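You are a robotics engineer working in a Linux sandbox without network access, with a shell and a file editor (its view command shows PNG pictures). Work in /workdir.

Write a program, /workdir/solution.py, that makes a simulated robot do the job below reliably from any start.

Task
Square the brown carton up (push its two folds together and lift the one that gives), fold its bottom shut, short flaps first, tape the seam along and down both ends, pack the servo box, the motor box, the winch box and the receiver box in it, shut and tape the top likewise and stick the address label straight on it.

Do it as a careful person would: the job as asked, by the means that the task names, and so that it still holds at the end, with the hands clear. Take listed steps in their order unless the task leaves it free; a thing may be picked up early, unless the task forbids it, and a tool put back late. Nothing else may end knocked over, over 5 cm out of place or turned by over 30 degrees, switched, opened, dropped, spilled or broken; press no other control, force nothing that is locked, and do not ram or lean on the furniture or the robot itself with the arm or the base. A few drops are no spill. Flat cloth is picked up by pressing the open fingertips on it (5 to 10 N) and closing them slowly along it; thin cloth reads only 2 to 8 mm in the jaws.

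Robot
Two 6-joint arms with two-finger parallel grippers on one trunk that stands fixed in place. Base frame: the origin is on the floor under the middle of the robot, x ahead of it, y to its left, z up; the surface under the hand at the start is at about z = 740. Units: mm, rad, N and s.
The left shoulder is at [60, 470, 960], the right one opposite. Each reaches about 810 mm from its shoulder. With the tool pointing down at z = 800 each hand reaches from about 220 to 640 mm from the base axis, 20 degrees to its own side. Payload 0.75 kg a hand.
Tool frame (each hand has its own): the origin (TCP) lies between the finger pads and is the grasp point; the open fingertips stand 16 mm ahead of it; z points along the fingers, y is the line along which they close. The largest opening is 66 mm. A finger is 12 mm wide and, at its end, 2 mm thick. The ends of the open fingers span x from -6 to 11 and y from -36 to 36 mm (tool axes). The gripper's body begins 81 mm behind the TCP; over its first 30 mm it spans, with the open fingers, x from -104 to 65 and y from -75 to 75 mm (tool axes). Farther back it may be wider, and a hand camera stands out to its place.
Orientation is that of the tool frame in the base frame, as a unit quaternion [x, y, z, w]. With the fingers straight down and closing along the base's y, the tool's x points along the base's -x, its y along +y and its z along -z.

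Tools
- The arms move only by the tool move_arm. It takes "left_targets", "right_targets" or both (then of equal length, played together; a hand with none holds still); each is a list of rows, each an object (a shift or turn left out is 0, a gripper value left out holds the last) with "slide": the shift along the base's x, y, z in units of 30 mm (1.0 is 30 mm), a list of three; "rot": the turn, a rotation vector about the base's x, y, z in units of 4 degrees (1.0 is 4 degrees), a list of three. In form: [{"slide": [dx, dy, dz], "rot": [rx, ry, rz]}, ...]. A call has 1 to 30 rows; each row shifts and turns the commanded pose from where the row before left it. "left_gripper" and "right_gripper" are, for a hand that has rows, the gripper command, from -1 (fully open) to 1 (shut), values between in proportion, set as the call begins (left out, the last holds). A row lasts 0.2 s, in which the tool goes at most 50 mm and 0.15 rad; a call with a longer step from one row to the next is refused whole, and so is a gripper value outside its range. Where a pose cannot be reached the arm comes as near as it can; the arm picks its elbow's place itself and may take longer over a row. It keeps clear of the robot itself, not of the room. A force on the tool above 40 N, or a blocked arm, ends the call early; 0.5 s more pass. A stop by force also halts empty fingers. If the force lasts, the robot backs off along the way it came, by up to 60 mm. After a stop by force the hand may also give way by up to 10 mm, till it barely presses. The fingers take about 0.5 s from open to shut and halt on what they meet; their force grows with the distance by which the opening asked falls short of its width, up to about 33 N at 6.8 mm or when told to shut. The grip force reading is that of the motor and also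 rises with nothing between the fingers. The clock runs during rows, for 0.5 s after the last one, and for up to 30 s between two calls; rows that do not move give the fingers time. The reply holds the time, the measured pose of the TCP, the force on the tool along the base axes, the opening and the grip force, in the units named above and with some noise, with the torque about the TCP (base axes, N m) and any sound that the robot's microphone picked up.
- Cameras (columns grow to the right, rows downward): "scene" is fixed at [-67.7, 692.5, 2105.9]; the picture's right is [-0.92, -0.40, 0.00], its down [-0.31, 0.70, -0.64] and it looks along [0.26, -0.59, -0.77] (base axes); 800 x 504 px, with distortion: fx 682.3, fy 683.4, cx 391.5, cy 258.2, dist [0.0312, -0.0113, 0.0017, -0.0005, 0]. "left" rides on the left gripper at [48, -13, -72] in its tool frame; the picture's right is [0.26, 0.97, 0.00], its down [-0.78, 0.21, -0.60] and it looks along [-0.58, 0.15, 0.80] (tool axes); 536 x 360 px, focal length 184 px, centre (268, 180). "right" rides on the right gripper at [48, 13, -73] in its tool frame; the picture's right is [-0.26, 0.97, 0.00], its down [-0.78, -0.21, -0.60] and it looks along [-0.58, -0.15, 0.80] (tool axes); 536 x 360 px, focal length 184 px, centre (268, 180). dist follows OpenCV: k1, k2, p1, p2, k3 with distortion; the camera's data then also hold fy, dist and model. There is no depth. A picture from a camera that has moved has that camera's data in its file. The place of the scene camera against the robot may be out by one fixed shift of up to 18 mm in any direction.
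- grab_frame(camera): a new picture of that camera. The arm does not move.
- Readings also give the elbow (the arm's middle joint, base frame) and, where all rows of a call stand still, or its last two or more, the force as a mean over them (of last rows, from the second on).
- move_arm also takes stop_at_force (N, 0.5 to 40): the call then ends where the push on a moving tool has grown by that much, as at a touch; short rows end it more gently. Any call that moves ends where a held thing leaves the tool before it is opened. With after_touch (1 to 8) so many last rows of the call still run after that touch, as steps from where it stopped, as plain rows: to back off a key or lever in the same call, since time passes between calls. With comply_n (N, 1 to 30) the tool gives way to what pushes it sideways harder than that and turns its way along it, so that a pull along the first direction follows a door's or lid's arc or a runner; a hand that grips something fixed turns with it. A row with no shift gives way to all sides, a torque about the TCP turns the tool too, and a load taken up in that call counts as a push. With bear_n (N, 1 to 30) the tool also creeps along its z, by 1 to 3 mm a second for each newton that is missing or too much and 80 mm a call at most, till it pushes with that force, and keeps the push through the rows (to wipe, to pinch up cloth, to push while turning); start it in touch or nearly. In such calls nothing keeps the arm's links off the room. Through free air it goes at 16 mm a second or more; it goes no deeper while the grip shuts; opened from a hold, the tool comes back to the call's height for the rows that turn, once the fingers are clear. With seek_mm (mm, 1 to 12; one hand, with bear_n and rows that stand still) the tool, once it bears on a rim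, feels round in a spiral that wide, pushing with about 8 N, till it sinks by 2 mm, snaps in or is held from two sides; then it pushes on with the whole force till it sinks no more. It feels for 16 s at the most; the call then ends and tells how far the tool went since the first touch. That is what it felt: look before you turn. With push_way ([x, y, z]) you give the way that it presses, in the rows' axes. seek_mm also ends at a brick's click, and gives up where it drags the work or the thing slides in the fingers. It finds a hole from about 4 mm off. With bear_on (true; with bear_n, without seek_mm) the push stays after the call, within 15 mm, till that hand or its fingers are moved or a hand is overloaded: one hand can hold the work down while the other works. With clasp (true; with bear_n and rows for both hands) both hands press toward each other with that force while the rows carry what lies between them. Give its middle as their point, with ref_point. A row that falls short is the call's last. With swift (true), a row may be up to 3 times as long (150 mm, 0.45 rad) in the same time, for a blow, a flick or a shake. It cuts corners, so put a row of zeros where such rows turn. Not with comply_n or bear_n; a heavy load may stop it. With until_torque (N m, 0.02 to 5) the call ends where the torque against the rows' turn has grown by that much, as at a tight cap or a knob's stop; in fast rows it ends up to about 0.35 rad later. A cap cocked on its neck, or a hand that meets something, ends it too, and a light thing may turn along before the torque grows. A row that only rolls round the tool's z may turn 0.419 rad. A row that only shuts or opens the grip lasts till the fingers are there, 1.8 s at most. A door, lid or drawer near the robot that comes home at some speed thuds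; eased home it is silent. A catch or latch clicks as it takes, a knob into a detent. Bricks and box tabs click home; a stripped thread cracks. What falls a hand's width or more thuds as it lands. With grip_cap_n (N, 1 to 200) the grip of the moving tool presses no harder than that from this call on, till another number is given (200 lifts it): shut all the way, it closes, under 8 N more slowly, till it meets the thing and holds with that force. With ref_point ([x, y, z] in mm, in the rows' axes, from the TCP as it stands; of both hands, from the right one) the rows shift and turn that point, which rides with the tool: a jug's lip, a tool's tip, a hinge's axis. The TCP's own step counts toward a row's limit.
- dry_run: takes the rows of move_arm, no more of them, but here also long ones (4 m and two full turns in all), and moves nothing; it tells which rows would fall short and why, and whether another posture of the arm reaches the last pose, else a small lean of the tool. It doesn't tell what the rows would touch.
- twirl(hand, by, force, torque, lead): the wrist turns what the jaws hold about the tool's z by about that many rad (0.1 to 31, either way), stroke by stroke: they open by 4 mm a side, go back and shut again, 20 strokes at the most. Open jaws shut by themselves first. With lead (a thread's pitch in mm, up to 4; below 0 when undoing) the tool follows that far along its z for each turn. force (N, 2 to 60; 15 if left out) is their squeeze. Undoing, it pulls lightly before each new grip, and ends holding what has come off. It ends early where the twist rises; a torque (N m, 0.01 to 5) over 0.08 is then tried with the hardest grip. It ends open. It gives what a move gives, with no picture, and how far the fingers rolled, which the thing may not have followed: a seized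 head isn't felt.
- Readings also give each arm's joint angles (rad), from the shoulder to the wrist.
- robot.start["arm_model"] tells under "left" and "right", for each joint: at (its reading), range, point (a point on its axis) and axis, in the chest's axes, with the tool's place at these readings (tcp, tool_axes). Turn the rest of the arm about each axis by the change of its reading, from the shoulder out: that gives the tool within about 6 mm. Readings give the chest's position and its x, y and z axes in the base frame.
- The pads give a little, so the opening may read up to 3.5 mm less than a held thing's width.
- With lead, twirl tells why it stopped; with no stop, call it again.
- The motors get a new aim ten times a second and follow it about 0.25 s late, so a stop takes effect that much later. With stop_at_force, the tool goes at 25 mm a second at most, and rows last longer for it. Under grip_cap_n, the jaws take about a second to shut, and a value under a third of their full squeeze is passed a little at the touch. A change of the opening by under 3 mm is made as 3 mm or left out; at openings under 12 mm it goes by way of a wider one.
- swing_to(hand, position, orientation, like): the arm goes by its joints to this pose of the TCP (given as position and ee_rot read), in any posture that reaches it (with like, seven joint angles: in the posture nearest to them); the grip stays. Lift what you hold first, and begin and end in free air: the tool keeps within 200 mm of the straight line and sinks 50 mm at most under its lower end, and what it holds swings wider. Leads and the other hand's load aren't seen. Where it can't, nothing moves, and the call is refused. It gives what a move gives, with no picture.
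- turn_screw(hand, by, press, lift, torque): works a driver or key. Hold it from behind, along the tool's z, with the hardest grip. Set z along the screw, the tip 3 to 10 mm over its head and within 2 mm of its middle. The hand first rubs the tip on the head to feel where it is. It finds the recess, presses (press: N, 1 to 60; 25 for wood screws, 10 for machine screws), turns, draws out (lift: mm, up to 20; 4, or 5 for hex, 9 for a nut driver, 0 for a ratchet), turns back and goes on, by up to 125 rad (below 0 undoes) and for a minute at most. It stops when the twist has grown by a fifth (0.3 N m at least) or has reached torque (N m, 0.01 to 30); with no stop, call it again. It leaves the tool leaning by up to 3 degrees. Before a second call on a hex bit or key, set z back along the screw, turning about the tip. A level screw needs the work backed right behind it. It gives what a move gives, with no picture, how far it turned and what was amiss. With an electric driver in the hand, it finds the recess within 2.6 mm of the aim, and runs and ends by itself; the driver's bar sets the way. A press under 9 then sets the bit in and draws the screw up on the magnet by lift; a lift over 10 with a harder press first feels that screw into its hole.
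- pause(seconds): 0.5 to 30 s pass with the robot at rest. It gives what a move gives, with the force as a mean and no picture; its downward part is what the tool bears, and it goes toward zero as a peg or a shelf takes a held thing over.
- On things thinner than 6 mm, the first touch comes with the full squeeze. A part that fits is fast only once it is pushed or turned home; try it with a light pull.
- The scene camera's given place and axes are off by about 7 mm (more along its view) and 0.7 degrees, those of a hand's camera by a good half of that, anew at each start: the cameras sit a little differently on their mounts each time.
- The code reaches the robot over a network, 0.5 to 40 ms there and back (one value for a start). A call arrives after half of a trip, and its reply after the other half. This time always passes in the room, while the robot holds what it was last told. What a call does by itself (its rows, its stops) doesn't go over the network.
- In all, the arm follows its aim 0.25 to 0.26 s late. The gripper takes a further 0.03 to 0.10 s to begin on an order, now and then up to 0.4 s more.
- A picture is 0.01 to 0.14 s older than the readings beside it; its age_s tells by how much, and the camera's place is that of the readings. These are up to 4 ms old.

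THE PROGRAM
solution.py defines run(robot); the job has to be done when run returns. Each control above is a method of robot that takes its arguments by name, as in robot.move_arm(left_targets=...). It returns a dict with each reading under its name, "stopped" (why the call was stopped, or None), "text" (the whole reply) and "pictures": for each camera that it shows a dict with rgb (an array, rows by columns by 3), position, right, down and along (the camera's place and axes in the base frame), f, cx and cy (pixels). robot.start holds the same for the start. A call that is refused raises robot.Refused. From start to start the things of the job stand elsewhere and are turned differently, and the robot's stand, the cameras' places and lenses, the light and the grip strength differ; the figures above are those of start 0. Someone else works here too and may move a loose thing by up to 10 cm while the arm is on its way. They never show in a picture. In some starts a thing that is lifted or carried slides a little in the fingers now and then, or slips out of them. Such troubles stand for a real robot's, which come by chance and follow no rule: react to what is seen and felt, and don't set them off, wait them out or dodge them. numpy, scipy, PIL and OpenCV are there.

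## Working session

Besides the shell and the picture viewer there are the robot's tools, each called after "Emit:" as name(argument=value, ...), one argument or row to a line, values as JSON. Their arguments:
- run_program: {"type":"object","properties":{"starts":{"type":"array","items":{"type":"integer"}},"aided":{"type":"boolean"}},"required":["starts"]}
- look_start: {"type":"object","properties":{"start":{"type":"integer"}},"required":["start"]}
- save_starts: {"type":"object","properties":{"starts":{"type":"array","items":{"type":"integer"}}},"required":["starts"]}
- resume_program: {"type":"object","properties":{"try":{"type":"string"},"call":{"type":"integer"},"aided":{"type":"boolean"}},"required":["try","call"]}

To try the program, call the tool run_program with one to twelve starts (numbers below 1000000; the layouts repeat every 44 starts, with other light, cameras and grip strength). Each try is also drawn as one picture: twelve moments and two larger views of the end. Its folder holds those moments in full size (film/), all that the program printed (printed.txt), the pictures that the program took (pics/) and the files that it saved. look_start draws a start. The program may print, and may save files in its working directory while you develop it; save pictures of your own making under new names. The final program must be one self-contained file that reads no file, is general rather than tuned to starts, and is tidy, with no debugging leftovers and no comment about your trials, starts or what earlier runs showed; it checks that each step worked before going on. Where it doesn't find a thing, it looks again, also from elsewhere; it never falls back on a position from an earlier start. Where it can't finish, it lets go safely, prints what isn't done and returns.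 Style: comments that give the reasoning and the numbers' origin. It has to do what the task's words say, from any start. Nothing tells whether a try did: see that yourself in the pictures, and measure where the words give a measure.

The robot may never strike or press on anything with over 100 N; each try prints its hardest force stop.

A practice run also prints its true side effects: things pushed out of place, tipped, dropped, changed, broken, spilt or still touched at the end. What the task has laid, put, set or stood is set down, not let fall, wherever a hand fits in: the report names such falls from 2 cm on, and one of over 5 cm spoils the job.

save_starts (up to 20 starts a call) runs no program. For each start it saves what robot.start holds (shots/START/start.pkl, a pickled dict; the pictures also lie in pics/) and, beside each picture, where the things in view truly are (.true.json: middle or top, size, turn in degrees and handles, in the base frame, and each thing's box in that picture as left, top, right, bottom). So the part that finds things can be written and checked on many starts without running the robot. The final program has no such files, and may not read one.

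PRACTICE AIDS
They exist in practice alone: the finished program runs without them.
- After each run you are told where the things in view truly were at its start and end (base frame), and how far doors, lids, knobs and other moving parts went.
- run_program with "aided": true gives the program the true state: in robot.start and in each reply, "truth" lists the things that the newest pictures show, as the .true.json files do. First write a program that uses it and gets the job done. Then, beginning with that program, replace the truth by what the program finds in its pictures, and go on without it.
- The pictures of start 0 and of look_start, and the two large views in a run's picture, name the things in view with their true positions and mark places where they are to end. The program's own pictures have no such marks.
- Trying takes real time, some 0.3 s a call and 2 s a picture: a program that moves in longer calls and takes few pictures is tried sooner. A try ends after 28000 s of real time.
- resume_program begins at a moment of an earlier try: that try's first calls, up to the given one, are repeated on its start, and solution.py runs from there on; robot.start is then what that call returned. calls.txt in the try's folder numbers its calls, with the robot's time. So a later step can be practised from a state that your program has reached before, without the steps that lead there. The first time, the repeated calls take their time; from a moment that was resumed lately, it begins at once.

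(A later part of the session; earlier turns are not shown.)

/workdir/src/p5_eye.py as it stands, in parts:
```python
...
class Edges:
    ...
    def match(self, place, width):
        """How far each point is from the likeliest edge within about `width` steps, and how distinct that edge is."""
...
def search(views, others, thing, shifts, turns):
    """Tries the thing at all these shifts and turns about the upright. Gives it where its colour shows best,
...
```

View /workdir/runs/129_start24/film.png

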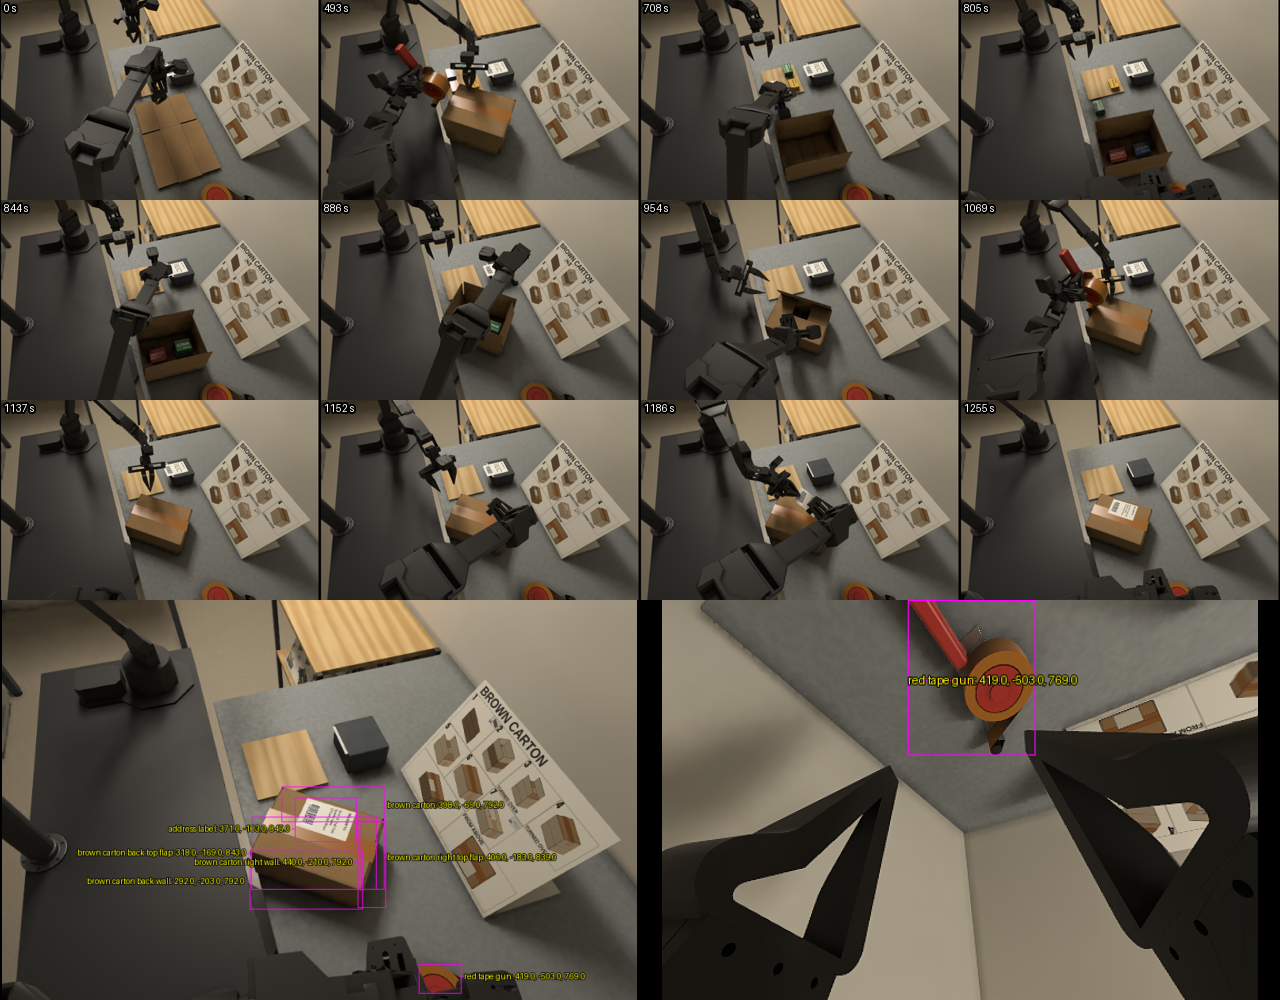

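View /workdir/v/a.png

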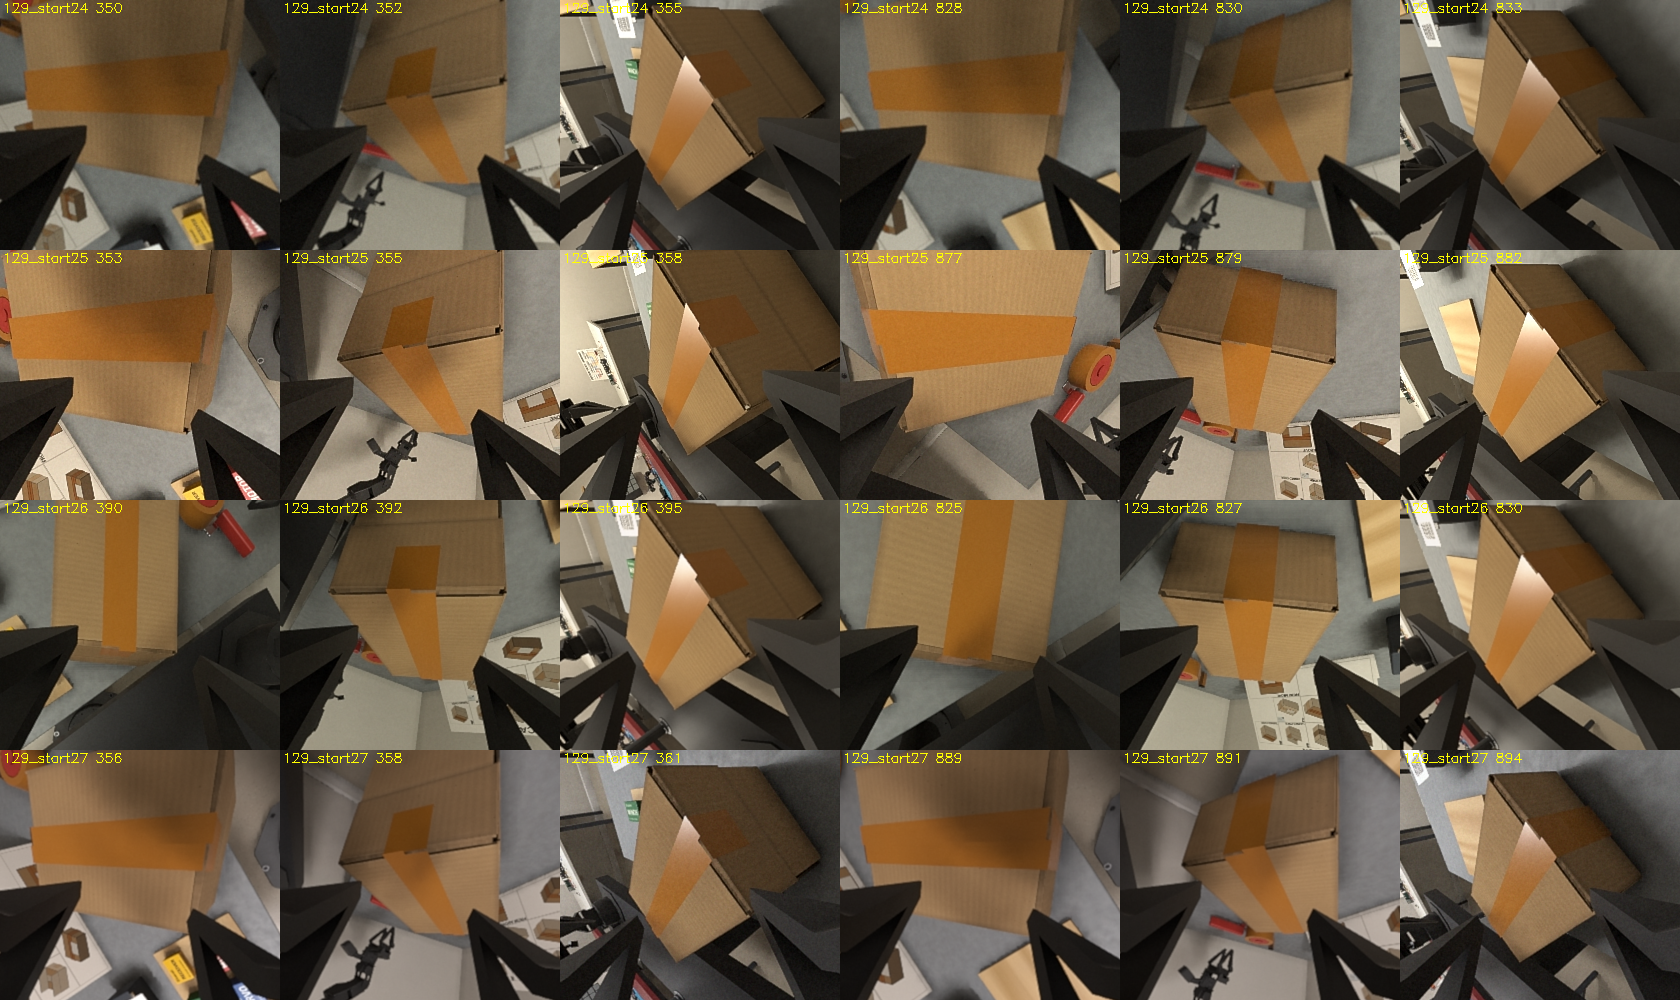

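```bash
cd /workdir && cat > t55.py <<'E'
# last scene frames of tries side by side
import sys,glob,cv2,numpy as np
ds=sorted(sum((glob.glob(f'/workdir/runs/{a}_start*') for a in sys.argv[1:]),[]))
ims=[]
for d in ds:
    im=cv2.imread(sorted(glob.glob(d+'/film/11_*.png'))[0]); im=cv2.resize(im,(640,403)); cv2.putText(im,d.split('/')[-1],(2,14),0,.5,(0,255,255),1); ims.append(im)
while len(ims)%2: ims.append(ims[0]*0)
cv2.imwrite('/workdir/v/b.png',np.vstack([np.hstack(ims[k:k+2]) for k in range(0,len(ims),2)]))
E
python t55.py 129; cat runs/129_start2*/printed.txt
```

```text
The label lies 3 mm from the middle of its flap and 0 degrees from straight.
The label lies 2 mm from the middle of its flap and 0 degrees from straight.
Once more, as the carton has slid from under the fingers.
The label lies 2 mm from the middle of its flap and 1 degrees from straight.
The label lies 3 mm from the middle of its flap and 1 degrees from straight.
```

View /workdir/v/b.png

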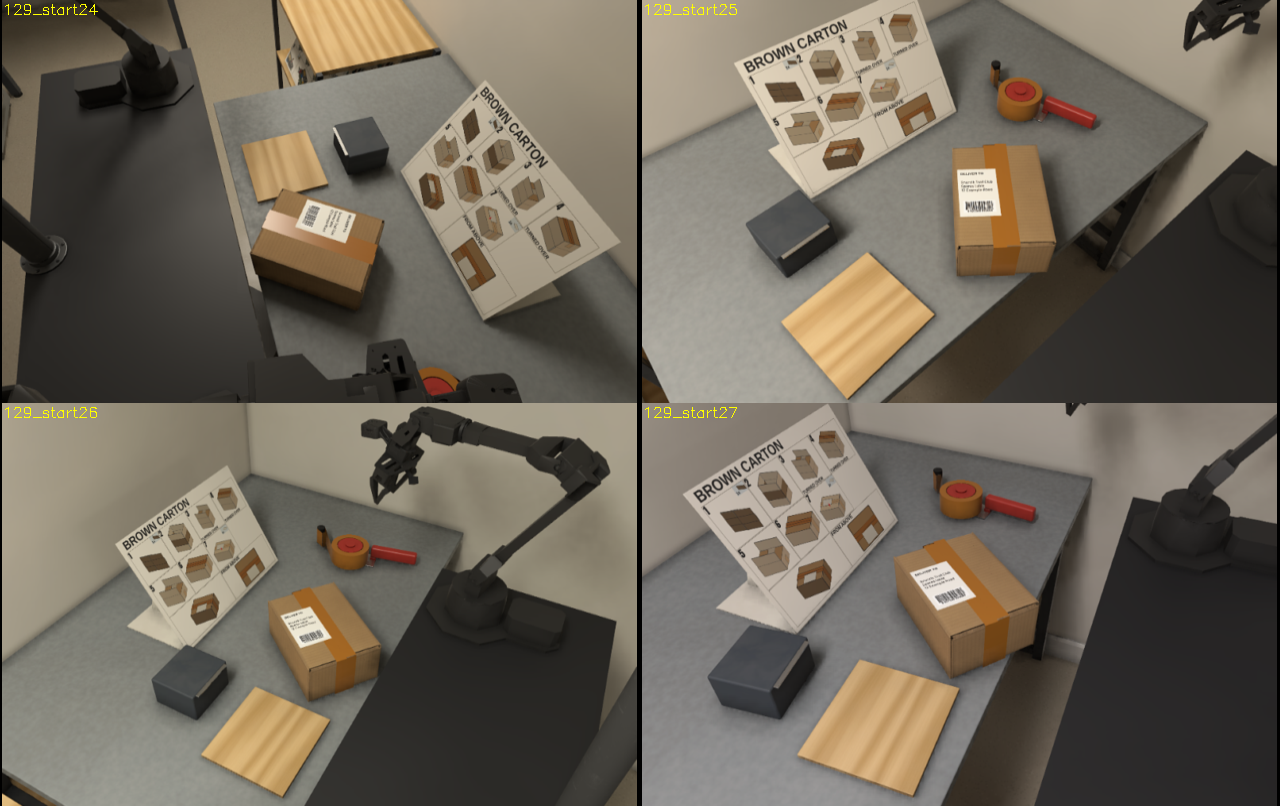

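Emit:
run_program(
  starts=[28,29,30,31],
)

```text
start 28: the program ran to its end; ended at 1259 s after 912 calls; force stops 0; side effects: none; picture: runs/130_start28/film.png
truly, at the start (base frame, mm): brown carton middle [361.0, -119.0, 742.0], turned -87.0 degrees; servo box middle [292.0, 198.0, 765.0], turned -85.0 degrees; brown carton inside top [317.0, -122.0, 828.0], turned -87.0 degrees; motor box middle [300.0, 98.0, 769.0], turned -85.0 degrees; winch box middle [386.0, 205.0, 767.0], turned -85.0 degrees; receiver box middle [394.0, 106.0, 761.0], turned -85.0 degrees; address label middle [527.0, 148.0, 815.0], turned -97.0 degrees; goods board middle [343.0, 152.0, 744.0], turned -85.0 degrees; label feeder middle [552.0, 144.0, 777.0], turned -97.0 degrees; brown carton left bottom flap middle [270.0, -89.0, 749.0], turned to 0.0 degrees (shut 90.0, open 0.0); brown carton front bottom flap middle [268.0, -124.0, 742.0], turned to 0.0 degrees (shut 90.0, open 0.0); brown carton left wall middle [359.0, -84.0, 749.0], turned to 2.0 degrees (shut 90.0, open 0.0); brown carton left top flap middle [449.0, -79.0, 749.0], turned to 0.0 degrees (shut 90.0, open 0.0); brown carton back bottom flap middle [277.0, -294.0, 752.0], turned to 0.0 degrees (shut 90.0, open 0.0); brown carton front top flap middle [455.0, -114.0, 742.0], turned to 0.0 degrees (shut 90.0, open 0.0); brown carton back wall middle [371.0, -289.0, 752.0], turned to 178.0 degrees (shut 90.0, open 0.0)
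truly, at the end (base frame, mm): brown carton middle [405.0, -72.0, 792.0], turned -38.0 degrees; address label middle [380.0, -108.0, 845.0], turned -128.0 degrees; red tape gun middle [507.0, -505.0, 769.0], turned 14.0 degrees; brown carton back top flap middle [326.0, -176.0, 843.0], turned to 89.8 degrees (shut 90.0, open 0.0); brown carton back wall middle [299.0, -210.0, 792.0], turned to 90.8 degrees (shut 90.0, open 0.0)
truly, parts that move: brown carton left bottom flap turns from 90 (shut) to 0 (open) degrees: 0 at the start, -44.2 to 96.8 on the way, 89.7 at the end; brown carton front bottom flap turns from 90 (shut) to 0 (open) degrees: 0 at the start, -0.2 to 90.3 on the way, 90 at the end; brown carton left wall turns from 90 (shut) to 0 (open) degrees: 2 at the start, 2 to 114.2 on the way, 89.2 at the end; brown carton left top flap turns from 90 (shut) to 0 (open) degrees: 0 at the start, 0 to 90 on the way, 89.9 at the end; brown carton back bottom flap turns from 90 (shut) to 0 (open) degrees: 0 at the start, -15.9 to 90.3 on the way, 90 at the end; brown carton front top flap turns from 90 (shut) to 0 (open) degrees: 0 at the start, -16.9 to 90.3 on the way, 90.2 at the end; brown carton back wall turns from 90 (shut) to 0 (open) degrees: 178 at the start, 45 to 178 on the way, 90.8 at the end; brown carton back top flap turns from 90 (shut) to 0 (open) degrees: 0 at the start, 0 to 90.3 on the way, 89.8 at the end
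The label lies 2 mm from the middle of its flap and 0 degrees from straight.

start 29: the program ran to its end; ended at 1368 s after 1003 calls; force stops 1, the hardest at 40 N; side effects: none; picture: runs/130_start29/film.png
truly, at the start (base frame, mm): servo box middle [390.0, 145.0, 765.0], turned -92.0 degrees; brown carton inside top [419.0, -172.0, 828.0], turned -90.0 degrees; motor box middle [386.0, 45.0, 769.0], turned -92.0 degrees; winch box middle [484.0, 141.0, 767.0], turned -92.0 degrees; receiver box middle [480.0, 41.0, 761.0], turned -92.0 degrees; address label middle [627.0, 86.0, 815.0], turned -86.0 degrees; brown carton front bottom flap middle [370.0, -172.0, 742.0], turned to 0.0 degrees (shut 90.0, open 0.0); brown carton back bottom flap middle [370.0, -342.0, 752.0], turned to 0.0 degrees (shut 90.0, open 0.0); brown carton back wall middle [463.0, -342.0, 752.0], turned to 178.0 degrees (shut 90.0, open 0.0); brown carton left bottom flap middle [374.0, -137.0, 749.0], turned to 0.0 degrees (shut 90.0, open 0.0); brown carton left wall middle [464.0, -137.0, 749.0], turned to 2.0 degrees (shut 90.0, open 0.0); goods board middle [435.0, 93.0, 744.0], turned -92.0 degrees; brown carton front top flap middle [558.0, -173.0, 742.0], turned to 0.0 degrees (shut 90.0, open 0.0); brown carton back top flap middle [557.0, -343.0, 752.0], turned to 0.0 degrees (shut 90.0, open 0.0); brown carton left top flap middle [554.0, -137.0, 749.0], turned to 0.0 degrees (shut 90.0, open 0.0); label feeder middle [653.0, 87.0, 777.0], turned -86.0 degrees
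truly, at the end (base frame, mm): brown carton middle [472.0, -99.0, 792.0], turned -38.0 degrees; address label middle [446.0, -135.0, 845.0], turned -128.0 degrees; red tape gun middle [531.0, -554.0, 769.0], turned 26.0 degrees; brown carton back top flap middle [396.0, -205.0, 843.0], turned to 89.8 degrees (shut 90.0, open 0.0); brown carton back wall middle [370.0, -239.0, 792.0], turned to 91.8 degrees (shut 90.0, open 0.0); brown carton right top flap middle [483.0, -218.0, 839.0], turned to 89.9 degrees (shut 90.0, open 0.0); brown carton right wall middle [517.0, -244.0, 792.0], turned to 88.2 degrees (shut 90.0, open 0.0)
truly, parts that move: brown carton front bottom flap turns from 90 (shut) to 0 (open) degrees: 0 at the start, -1.8 to 90.3 on the way, 90 at the end; brown carton back bottom flap turns from 90 (shut) to 0 (open) degrees: 0 at the start, -14.7 to 90.3 on the way, 90 at the end; brown carton back wall turns from 90 (shut) to 0 (open) degrees: 178 at the start, 45 to 178 on the way, 91.8 at the end; brown carton left bottom flap turns from 90 (shut) to 0 (open) degrees: 0 at the start, -30.3 to 95.7 on the way, 89.7 at the end; brown carton left wall turns from 90 (shut) to 0 (open) degrees: 2 at the start, 2 to 112 on the way, 88.2 at the end; brown carton front top flap turns from 90 (shut) to 0 (open) degrees: 0 at the start, -15.7 to 90.3 on the way, 90.2 at the end; brown carton back top flap turns from 90 (shut) to 0 (open) degrees: 0 at the start, -0.3 to 90.3 on the way, 89.8 at the end; brown carton left top flap turns from 90 (shut) to 0 (open) degrees: 0 at the start, -0.1 to 94.1 on the way, 89.9 at the end
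Once more, as a flap is not in the jaws.
The label lies 1 mm from the middle of its flap and 0 degrees from straight.

start 30: the program ran to its end; ended at 1572 s after 1011 calls; force stops 1, the hardest at 40 N; side effects: none; picture: runs/130_start30/film.png
truly, at the start (base frame, mm): brown carton middle [443.0, -186.0, 742.0], turned -87.0 degrees; servo box middle [386.0, 167.0, 765.0], turned -95.0 degrees; brown carton inside top [399.0, -188.0, 828.0], turned -87.0 degrees; motor box middle [377.0, 67.0, 769.0], turned -95.0 degrees; winch box middle [480.0, 158.0, 767.0], turned -95.0 degrees; receiver box middle [470.0, 58.0, 761.0], turned -95.0 degrees; address label middle [630.0, 96.0, 815.0], turned -86.0 degrees; goods board middle [428.0, 112.0, 744.0], turned -95.0 degrees; brown carton left bottom flap middle [352.0, -155.0, 749.0], turned to 0.0 degrees (shut 90.0, open 0.0); brown carton front bottom flap middle [349.0, -190.0, 742.0], turned to 0.0 degrees (shut 90.0, open 0.0); brown carton left wall middle [442.0, -151.0, 749.0], turned to 2.0 degrees (shut 90.0, open 0.0); brown carton back bottom flap middle [357.0, -360.0, 752.0], turned to 0.0 degrees (shut 90.0, open 0.0); brown carton left top flap middle [531.0, -147.0, 749.0], turned to 0.0 degrees (shut 90.0, open 0.0); brown carton front top flap middle [537.0, -181.0, 742.0], turned to 0.0 degrees (shut 90.0, open 0.0); brown carton back wall middle [451.0, -355.0, 752.0], turned to 178.0 degrees (shut 90.0, open 0.0); brown carton right bottom flap middle [362.0, -395.0, 745.0], turned to -0.0 degrees (shut 90.0, open 0.0)
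truly, at the end (base frame, mm): brown carton middle [685.0, -185.0, 792.0], turned -97.0 degrees; servo box middle [387.0, 167.0, 765.0], turned -95.0 degrees; brown carton inside top [599.0, -175.0, 748.0], turned -97.0 degrees; motor box middle [377.0, 67.0, 769.0], turned -95.0 degrees; winch box middle [480.0, 158.0, 767.0], turned -95.0 degrees; receiver box middle [473.0, 64.0, 761.0], turned -96.0 degrees; address label middle [630.0, 96.0, 815.0], turned -86.0 degrees; brown carton right top flap middle [586.0, -290.0, 882.0], turned to 12.6 degrees (shut 90.0, open 0.0); red tape gun middle [588.0, -549.0, 769.0], turned 4.0 degrees; brown carton right wall middle [584.0, -300.0, 793.0], turned to 87.8 degrees (shut 90.0, open 0.0); brown carton back top flap middle [512.0, -172.0, 887.0], turned to -0.1 degrees (shut 90.0, open 0.0)
truly, parts that move: brown carton left bottom flap turns from 90 (shut) to 0 (open) degrees: 0 at the start, -42.6 to 97.7 on the way, 89.7 at the end; brown carton front bottom flap turns from 90 (shut) to 0 (open) degrees: 0 at the start, -1.4 to 90.3 on the way, 90 at the end; brown carton left wall turns from 90 (shut) to 0 (open) degrees: 2 at the start, 2 to 113 on the way, 87.8 at the end; brown carton back bottom flap turns from 90 (shut) to 0 (open) degrees: 0 at the start, -15.4 to 90.3 on the way, 89.8 at the end; brown carton left top flap turns from 90 (shut) to 0 (open) degrees: 0 at the start, 0 to 0 on the way, 0 at the end; brown carton front top flap turns from 90 (shut) to 0 (open) degrees: 0 at the start, -3.1 to 2.7 on the way, 0 at the end; brown carton back wall turns from 90 (shut) to 0 (open) degrees: 178 at the start, 45 to 178 on the way, 92.2 at the end; brown carton right bottom flap turns from 90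 (shut) to 0 (open) degrees: -0 at the start, -0 to 105.5 on the way, 89.7 at the end
Once more, as a flap is not in the jaws.
Once more, as a flap is not in the jaws.
Once more, as the work does not stay where it is seen.
Once more, as a flap is not in the jaws.
Once more, as the work does not stay where it is seen.
Once more, as the work does not stay where it is seen.
Once more, as the carton is not to be seen.
Once more, as the work does not stay where it is seen.
Once more, as the work does not stay where it is seen.
Stopped, as one of its steps fails again and again. Not done: turn it over; pack the servo box; pack the motor box; pack the winch box; pack the receiver box; shut and tape its top; stick the label on.

start 31: the program ran to its end; ended at 1369 s after 971 calls; force stops 1, the hardest at 40 N; side effects: none; picture: runs/130_start31/film.png
truly, at the start (base frame, mm): brown carton middle [405.0, -175.0, 742.0], turned -80.0 degrees; servo box middle [327.0, 156.0, 765.0], turned -85.0 degrees; brown carton inside top [361.0, -183.0, 828.0], turned -80.0 degrees; motor box middle [335.0, 56.0, 769.0], turned -85.0 degrees; winch box middle [420.0, 164.0, 767.0], turned -85.0 degrees; receiver box middle [429.0, 64.0, 761.0], turned -85.0 degrees; address label middle [573.0, 93.0, 815.0], turned -94.0 degrees; goods board middle [378.0, 110.0, 744.0], turned -85.0 degrees; brown carton left bottom flap middle [310.0, -157.0, 749.0], turned to 0.0 degrees (shut 90.0, open 0.0); brown carton front bottom flap middle [313.0, -192.0, 742.0], turned to 0.0 degrees (shut 90.0, open 0.0); brown carton left wall middle [399.0, -141.0, 749.0], turned to 2.0 degrees (shut 90.0, open 0.0); brown carton left top flap middle [487.0, -125.0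, 749.0], turned to 0.0 degrees (shut 90.0, open 0.0); brown carton back bottom flap middle [344.0, -359.0, 752.0], turned to 0.0 degrees (shut 90.0, open 0.0); brown carton front top flap middle [498.0, -158.0, 742.0], turned to 0.0 degrees (shut 90.0, open 0.0); brown carton back wall middle [436.0, -342.0, 752.0], turned to 178.0 degrees (shut 90.0, open 0.0); brown carton back top flap middle [528.0, -325.0, 752.0], turned to 0.0 degrees (shut 90.0, open 0.0)
truly, at the end (base frame, mm): brown carton middle [432.0, -93.0, 792.0], turned -39.0 degrees; address label middle [406.0, -129.0, 845.0], turned -129.0 degrees; red tape gun middle [442.0, -534.0, 769.0], turned 13.0 degrees; brown carton back top flap middle [352.0, -196.0, 843.0], turned to 89.8 degrees (shut 90.0, open 0.0); brown carton back wall middle [326.0, -230.0, 792.0], turned to 90.9 degrees (shut 90.0, open 0.0); brown carton right top flap middle [440.0, -211.0, 839.0], turned to 89.9 degrees (shut 90.0, open 0.0); brown carton right wall middle [474.0, -238.0, 792.0], turned to 89.1 degrees (shut 90.0, open 0.0)
truly, parts that move: brown carton left bottom flap turns from 90 (shut) to 0 (open) degrees: 0 at the start, -31.4 to 100.9 on the way, 89.7 at the end; brown carton front bottom flap turns from 90 (shut) to 0 (open) degrees: 0 at the start, -1.7 to 90.3 on the way, 90 at the end; brown carton left wall turns from 90 (shut) to 0 (open) degrees: 2 at the start, 2 to 114.6 on the way, 89.1 at the end; brown carton left top flap turns from 90 (shut) to 0 (open) degrees: 0 at the start, 0 to 92.9 on the way, 89.9 at the end; brown carton back bottom flap turns from 90 (shut) to 0 (open) degrees: 0 at the start, -15.7 to 90.3 on the way, 90 at the end; brown carton front top flap turns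 from 90 (shut) to 0 (open) degrees: 0 at the start, -18.6 to 90.3 on the way, 90.2 at the end; brown carton back wall turns from 90 (shut) to 0 (open) degrees: 178 at the start, 45 to 178 on the way, 90.9 at the end; brown carton back top flap turns from 90 (shut) to 0 (open) degrees: 0 at the start, 0 to 90.3 on the way, 89.8 at the end
Once more, as the right hand has no room for its next step.
Once more, as the right hand has no room for its next step.
Once more, as the right hand was stopped or lost its hold.
The label lies 3 mm from the middle of its flap and 0 degrees from straight.
```

View /workdir/runs/130_start30/film.png

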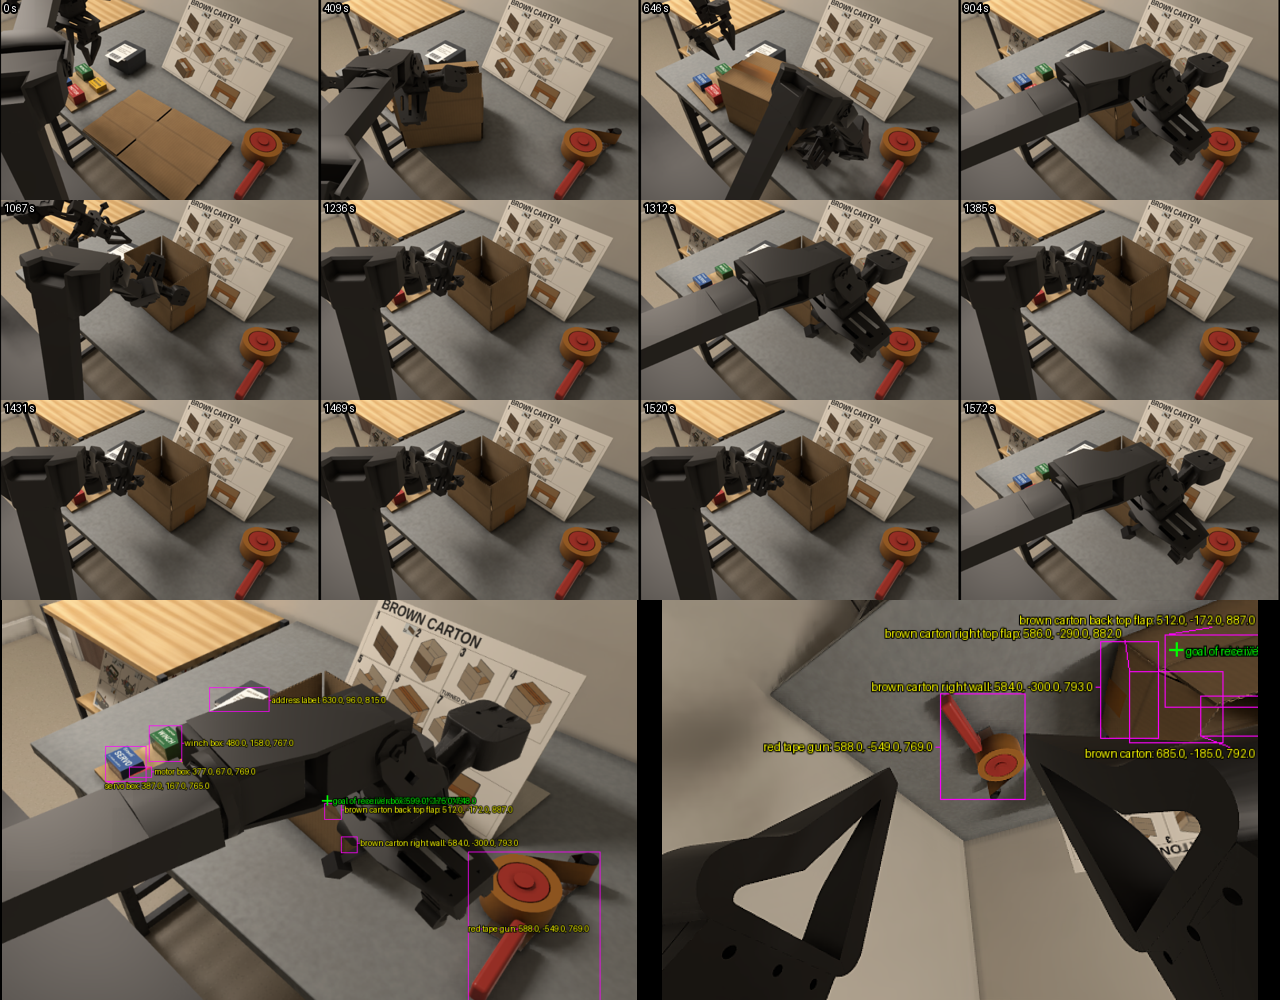

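```bash
cd /workdir; cat > t56.py <<'E'
# compact listing of a clean run's calls: moves as counts, pictures by camera with call numbers
import sys,glob,re
d=glob.glob('/workdir/runs/'+sys.argv[1].replace('/','_start'))[0]; a,b=map(int,sys.argv[2:4])
L=[l.split() for l in open(d+'/calls.txt') if re.match(r'\d+ ',l)]
pics=sorted((int(re.search(r'/(\d+)_',f[len(d)+4:])[1]),f) for f in glob.glob(d+'/pics/*.png')); pics=iter([f for n,f in pics if n>0])
out=[];m=0
for l in L:
    n=int(l[0])
    if l[3]=='grab_frame':
        f=next(pics)
        if a<=n<=b:
            if m: out.append(f'[{m}m]'); m=0
            out.append(f'{n}{f.split("_")[-1][0]}')
    elif a<=n<=b:
        m+=1
        if len(l)>4 or l[3]!='move_arm': out.append(f'<{n} {" ".join(l[3:])[:60]}>')
print(' '.join(out))
E
python t56.py 130/30 340 1011; head -3 runs/130_start30/calls.txt; ls runs/130_start30/pics | sed -n 200,206p
```

```text
[16m] 356s 357l 358r [18m] 377s 378r [4m] 383s 384l 385r [8m] 394s 395l 396r 397s 398l [2m] 401l [1m] 403l [2m] 406r 407s 408l 409r 410s 411l 412r [3m] 416s 417l 418r [5m] 424s 425l 426r <429 swing_to> [4m] 431s 432l 433r [30m] 464s 465l 466r [6m] 473s 474l 475r [7m] 483s 484r [2m] 487r [2m] 490l [1m] 492r [3m] 496s 497l 498r [5m] 504s 505r [2m] 508r [1m] 510l [1m] 512r [2m] 515l [1m] 517r <520 swing_to> [4m] 522s 523l 524r 525s 526l 527r <529 swing_to> [4m] 532r [1m] 534r [1m] 536r <539 swing_to> [4m] 541s 542l 543r 544s 545l 546r <548 swing_to> [4m] 551r [1m] 553r [1m] 555r <558 swing_to> [6m] 562s 563l 564r 565s 566l 567r <569 swing_to> [4m] 572r [1m] 574r [1m] 576r <579 swing_to> [4m] 581s 582l 583r 584s 585l 586r <588 swing_to> [4m] 591r [1m] 593r [1m] 595r [4m] 600s 601r [1m] 603r [1m] 605l <608 swing_to> [4m] 610s 611l 612r 613s 614l 615r [2m] 618r [1m] 620r [2m]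 623r [3m] 627s 628l 629r <636 swing_to> [9m] 639s 640r [2m] 643r [1m] 645l [1m] 647r [2m] 650l <652 swing_to> [3m] 654r <657 swing_to> [4m] 659s 660l 661r 662s 663l 664r [3m] 668r [1m] 670r <672 swing_to> [3m] 674r <677 swing_to> [7m] 682s 683l 684r 685s 686l 687r [3m] 691r [1m] 693r <695 swing_to> [3m] 697r <700 swing_to> [4m] 702s 703l 704r 705s 706l 707r [3m] 711r [1m] 713r <715 swing_to> [3m] 717r <720 swing_to> [4m] 722s 723l 724r 725s 726l 727r [3m] 731r [1m] 733r <735 swing_to> [3m] 737r <741 swing_to> [6m] 744s 745r [1m] 747r [5m] 753s 754r 755s 756r [2m] 759r [1m] 761r <763 swing_to> [3m] 765r <768 swing_to> [4m] 770s 771r 772s 773r [2m] 776r [1m] 778r <780 swing_to> [3m] 782r <785 swing_to> [6m] 789s 790r 791s 792r [2m] 795r [1m] 797r <799 swing_to> [3m] 801r <804 swing_to> [7m] 809s 810r 811s 812r [2m] 815r [1m] 817r <819 swing_to> [3m] 821r <824 swing_to> [5m] 827s 828r [1m] 830r [4m] 835s 836r 837s 838r [2m] 841r [1m] 843r <845 swing_to> [3m] 847r <850 swing_to> [5m] 853s 854r [1m] 856r [3m] 860s 861r 862s 863r [2m] 866r [1m] 868r <870 swing_to> [3m] 872r <875 swing_to> [4m] 877s 878r 879s 880r [2m] 883r [1m] 885r <887 swing_to> [3m] 889r <892 swing_to> [4m] 894s 895r 896s 897r [2m] 900r [1m] 902r <904 swing_to> [3m] 906r <909 swing_to> [4m] 911s 912r 913s 914r [2m] 917r [1m] 919r <921 swing_to> [3m] 923r <926 swing_to> [5m] 929s 930r [1m] 932r [4m] 937s 938r 939s 940r [2m] 943r [1m] 945r <947 swing_to> [3m] 949r <952 swing_to> [6m] 956s 957r 958s 959r [2m] 962r [1m] 964r <966 swing_to> [3m] 968r <971 swing_to> [6m] 975s 976r 977s 978r [2m] 981r [1m] 983r <985 swing_to> [3m] 987r <990 swing_to> [4m] 992s 993r 994s 995r [2m] 998r [1m] 1000r <1002 swing_to> [3m] 1004r <1007 swing_to>
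1 3.8 s move_arm
2 6.5 s move_arm
3 6.5 s grab_frame
249_left.png
250_right.json
250_right.png
256_scene.json
256_scene.png
257_left.json
257_left.png
```

```bash
cd /workdir && cat > t57.py <<'E'
# montage of a clean run's pictures by call number
import sys,glob,re,cv2,numpy as np
d=glob.glob('/workdir/runs/'+sys.argv[1].replace('/','_start'))[0]; want=list(map(int,sys.argv[2].split(',')))
cols=int(sys.argv[3]) if len(sys.argv)>3 else 4
L=[l.split() for l in open(d+'/calls.txt') if re.match(r'\d+ ',l)]
pics=sorted((int(re.search(r'/(\d+)_',f[len(d)+4:])[1]),f) for f in glob.glob(d+'/pics/*.png')); pics=[f for n,f in pics if n>0]
P=dict(zip([int(l[0]) for l in L if l[3]=='grab_frame'],pics)); T={int(l[0]):l[1] for l in L}
W=1600//cols; ims=[]
for n in want:
    im=cv2.resize(cv2.imread(P[n]),(W,W*5//8),interpolation=cv2.INTER_AREA); cv2.putText(im,f'{n}{P[n].split("_")[-1][0]} {T[n]}s',(2,14),0,.5,(0,255,255),1); ims.append(im)
while len(ims)%cols: ims.append(ims[0]*0)
cv2.imwrite('/workdir/v/a.png',np.vstack([np.hstack(ims[k:k+cols]) for k in range(0,len(ims),cols)]))
E
python t57.py 130/30 424,431,433,464,466,473,475,483,487,496,498,504,508,522,532,541,562,600,627,639
```

```text
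(no output)
```

View /workdir/v/a.png

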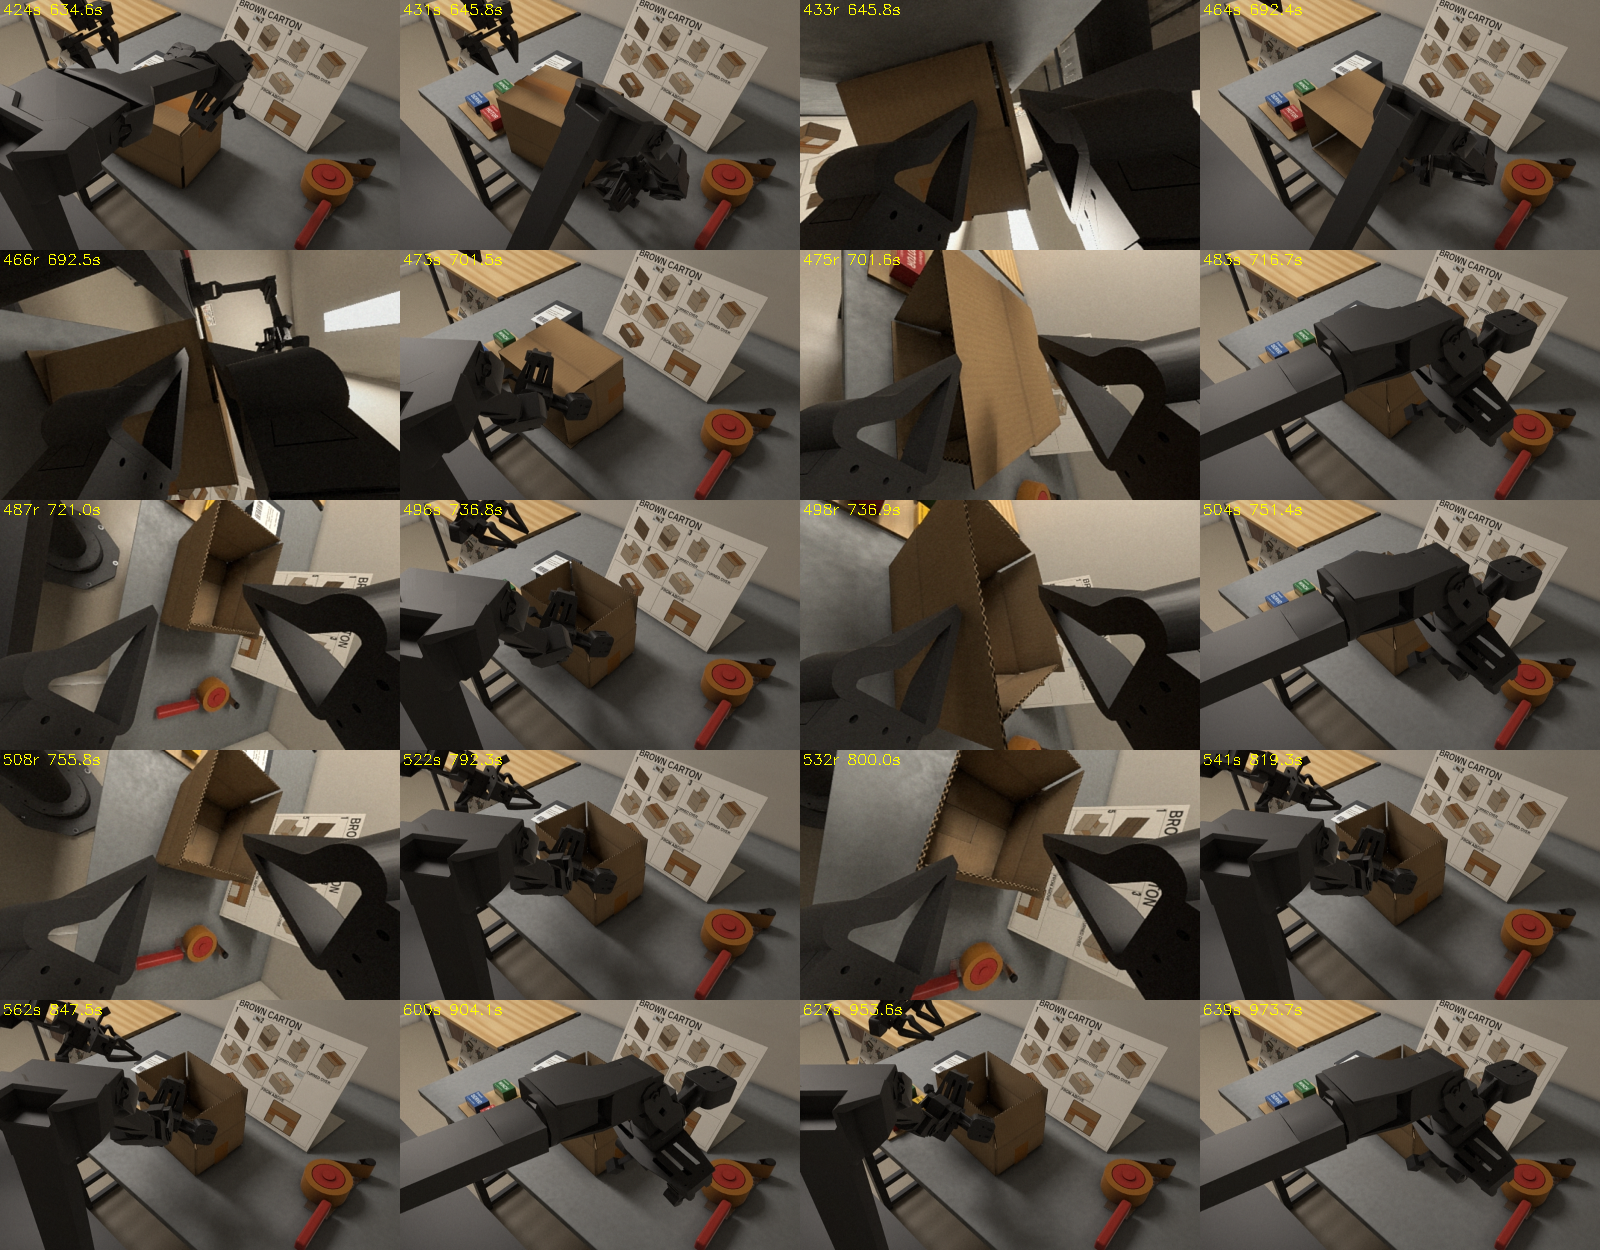

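```bash
cd /workdir && sed -n 433,505p runs/130_start30/calls.txt | awk '{printf "%s:%s%s ",$1,$2,substr($4,1,1)}'; echo; cat runs/130_start30/pics/$(ls runs/130_start30/pics | grep right.json | tail -1); echo; python t57.py 130/30 464,465,466,473,474,475,483,484,487 3; grep -n "tip_up" runs/126_start45/log.txt; python lg.py 126/45 400 470 | tail -22
```

```text
433:645.8g 434:647.5m 435:648.8m 436:649.5m 437:650.4m 438:651.1m 439:652.4m 440:655.3m 441:656.6m 442:659.3m 443:660.0m 444:660.8m 445:662.1m 446:663.2m 447:664.1m 448:664.8m 449:667.3m 450:673.5m 451:675.4m 452:676.3m 453:677.0m 454:677.8m 455:678.5m 456:679.8m 457:682.7m 458:683.8m 459:686.5m 460:687.6m 461:688.6m 462:689.3m 463:692.4m 464:692.4g 465:692.4g 466:692.5g 467:693.9m 468:698.7m 469:699.4m 470:700.1m 471:700.8m 472:701.5m 473:701.5g 474:701.6g 475:701.6g 476:703.3m 477:704.1m 478:704.9m 479:706.2m 480:708.8m 481:713.1m 482:716.7m 483:716.7g 484:716.7g 485:719.5m 486:721.0m 487:721.0g 488:726.5m 489:728.0m 490:728.0g 491:730.0m 492:730.0g 493:731.6m 494:736.1m 495:736.8m 496:736.8g 497:736.9g 498:736.9g 499:738.6m 500:740.3m 501:742.9m 502:746.6m 503:751.4m 504:751.4g 505:751.4g 
{"position": [653.6, -361.4, 1077.7], "right": [-0.3079, -0.6704, -0.6751], "down": [-0.9232, 0.0392, 0.3822], "along": [-0.2299, 0.741, -0.631], "f": 183.7, "cx": 268.0, "cy": 180.0, "age_s": 0.024}
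12:100 t177 tip_up bottom [352,-187] 
83:397 t605 tip_up top [331,-317] 
##### 126_start45
== 411 stage 4
 412 servo s 8/88%/4.6! [286,157,765] y-6 | err[2,0,0] y-0
415 pack_box servo box; 445 pack_box servo box
     right room 4 (-5, 22, 180) slack 278 q5 0.9
```

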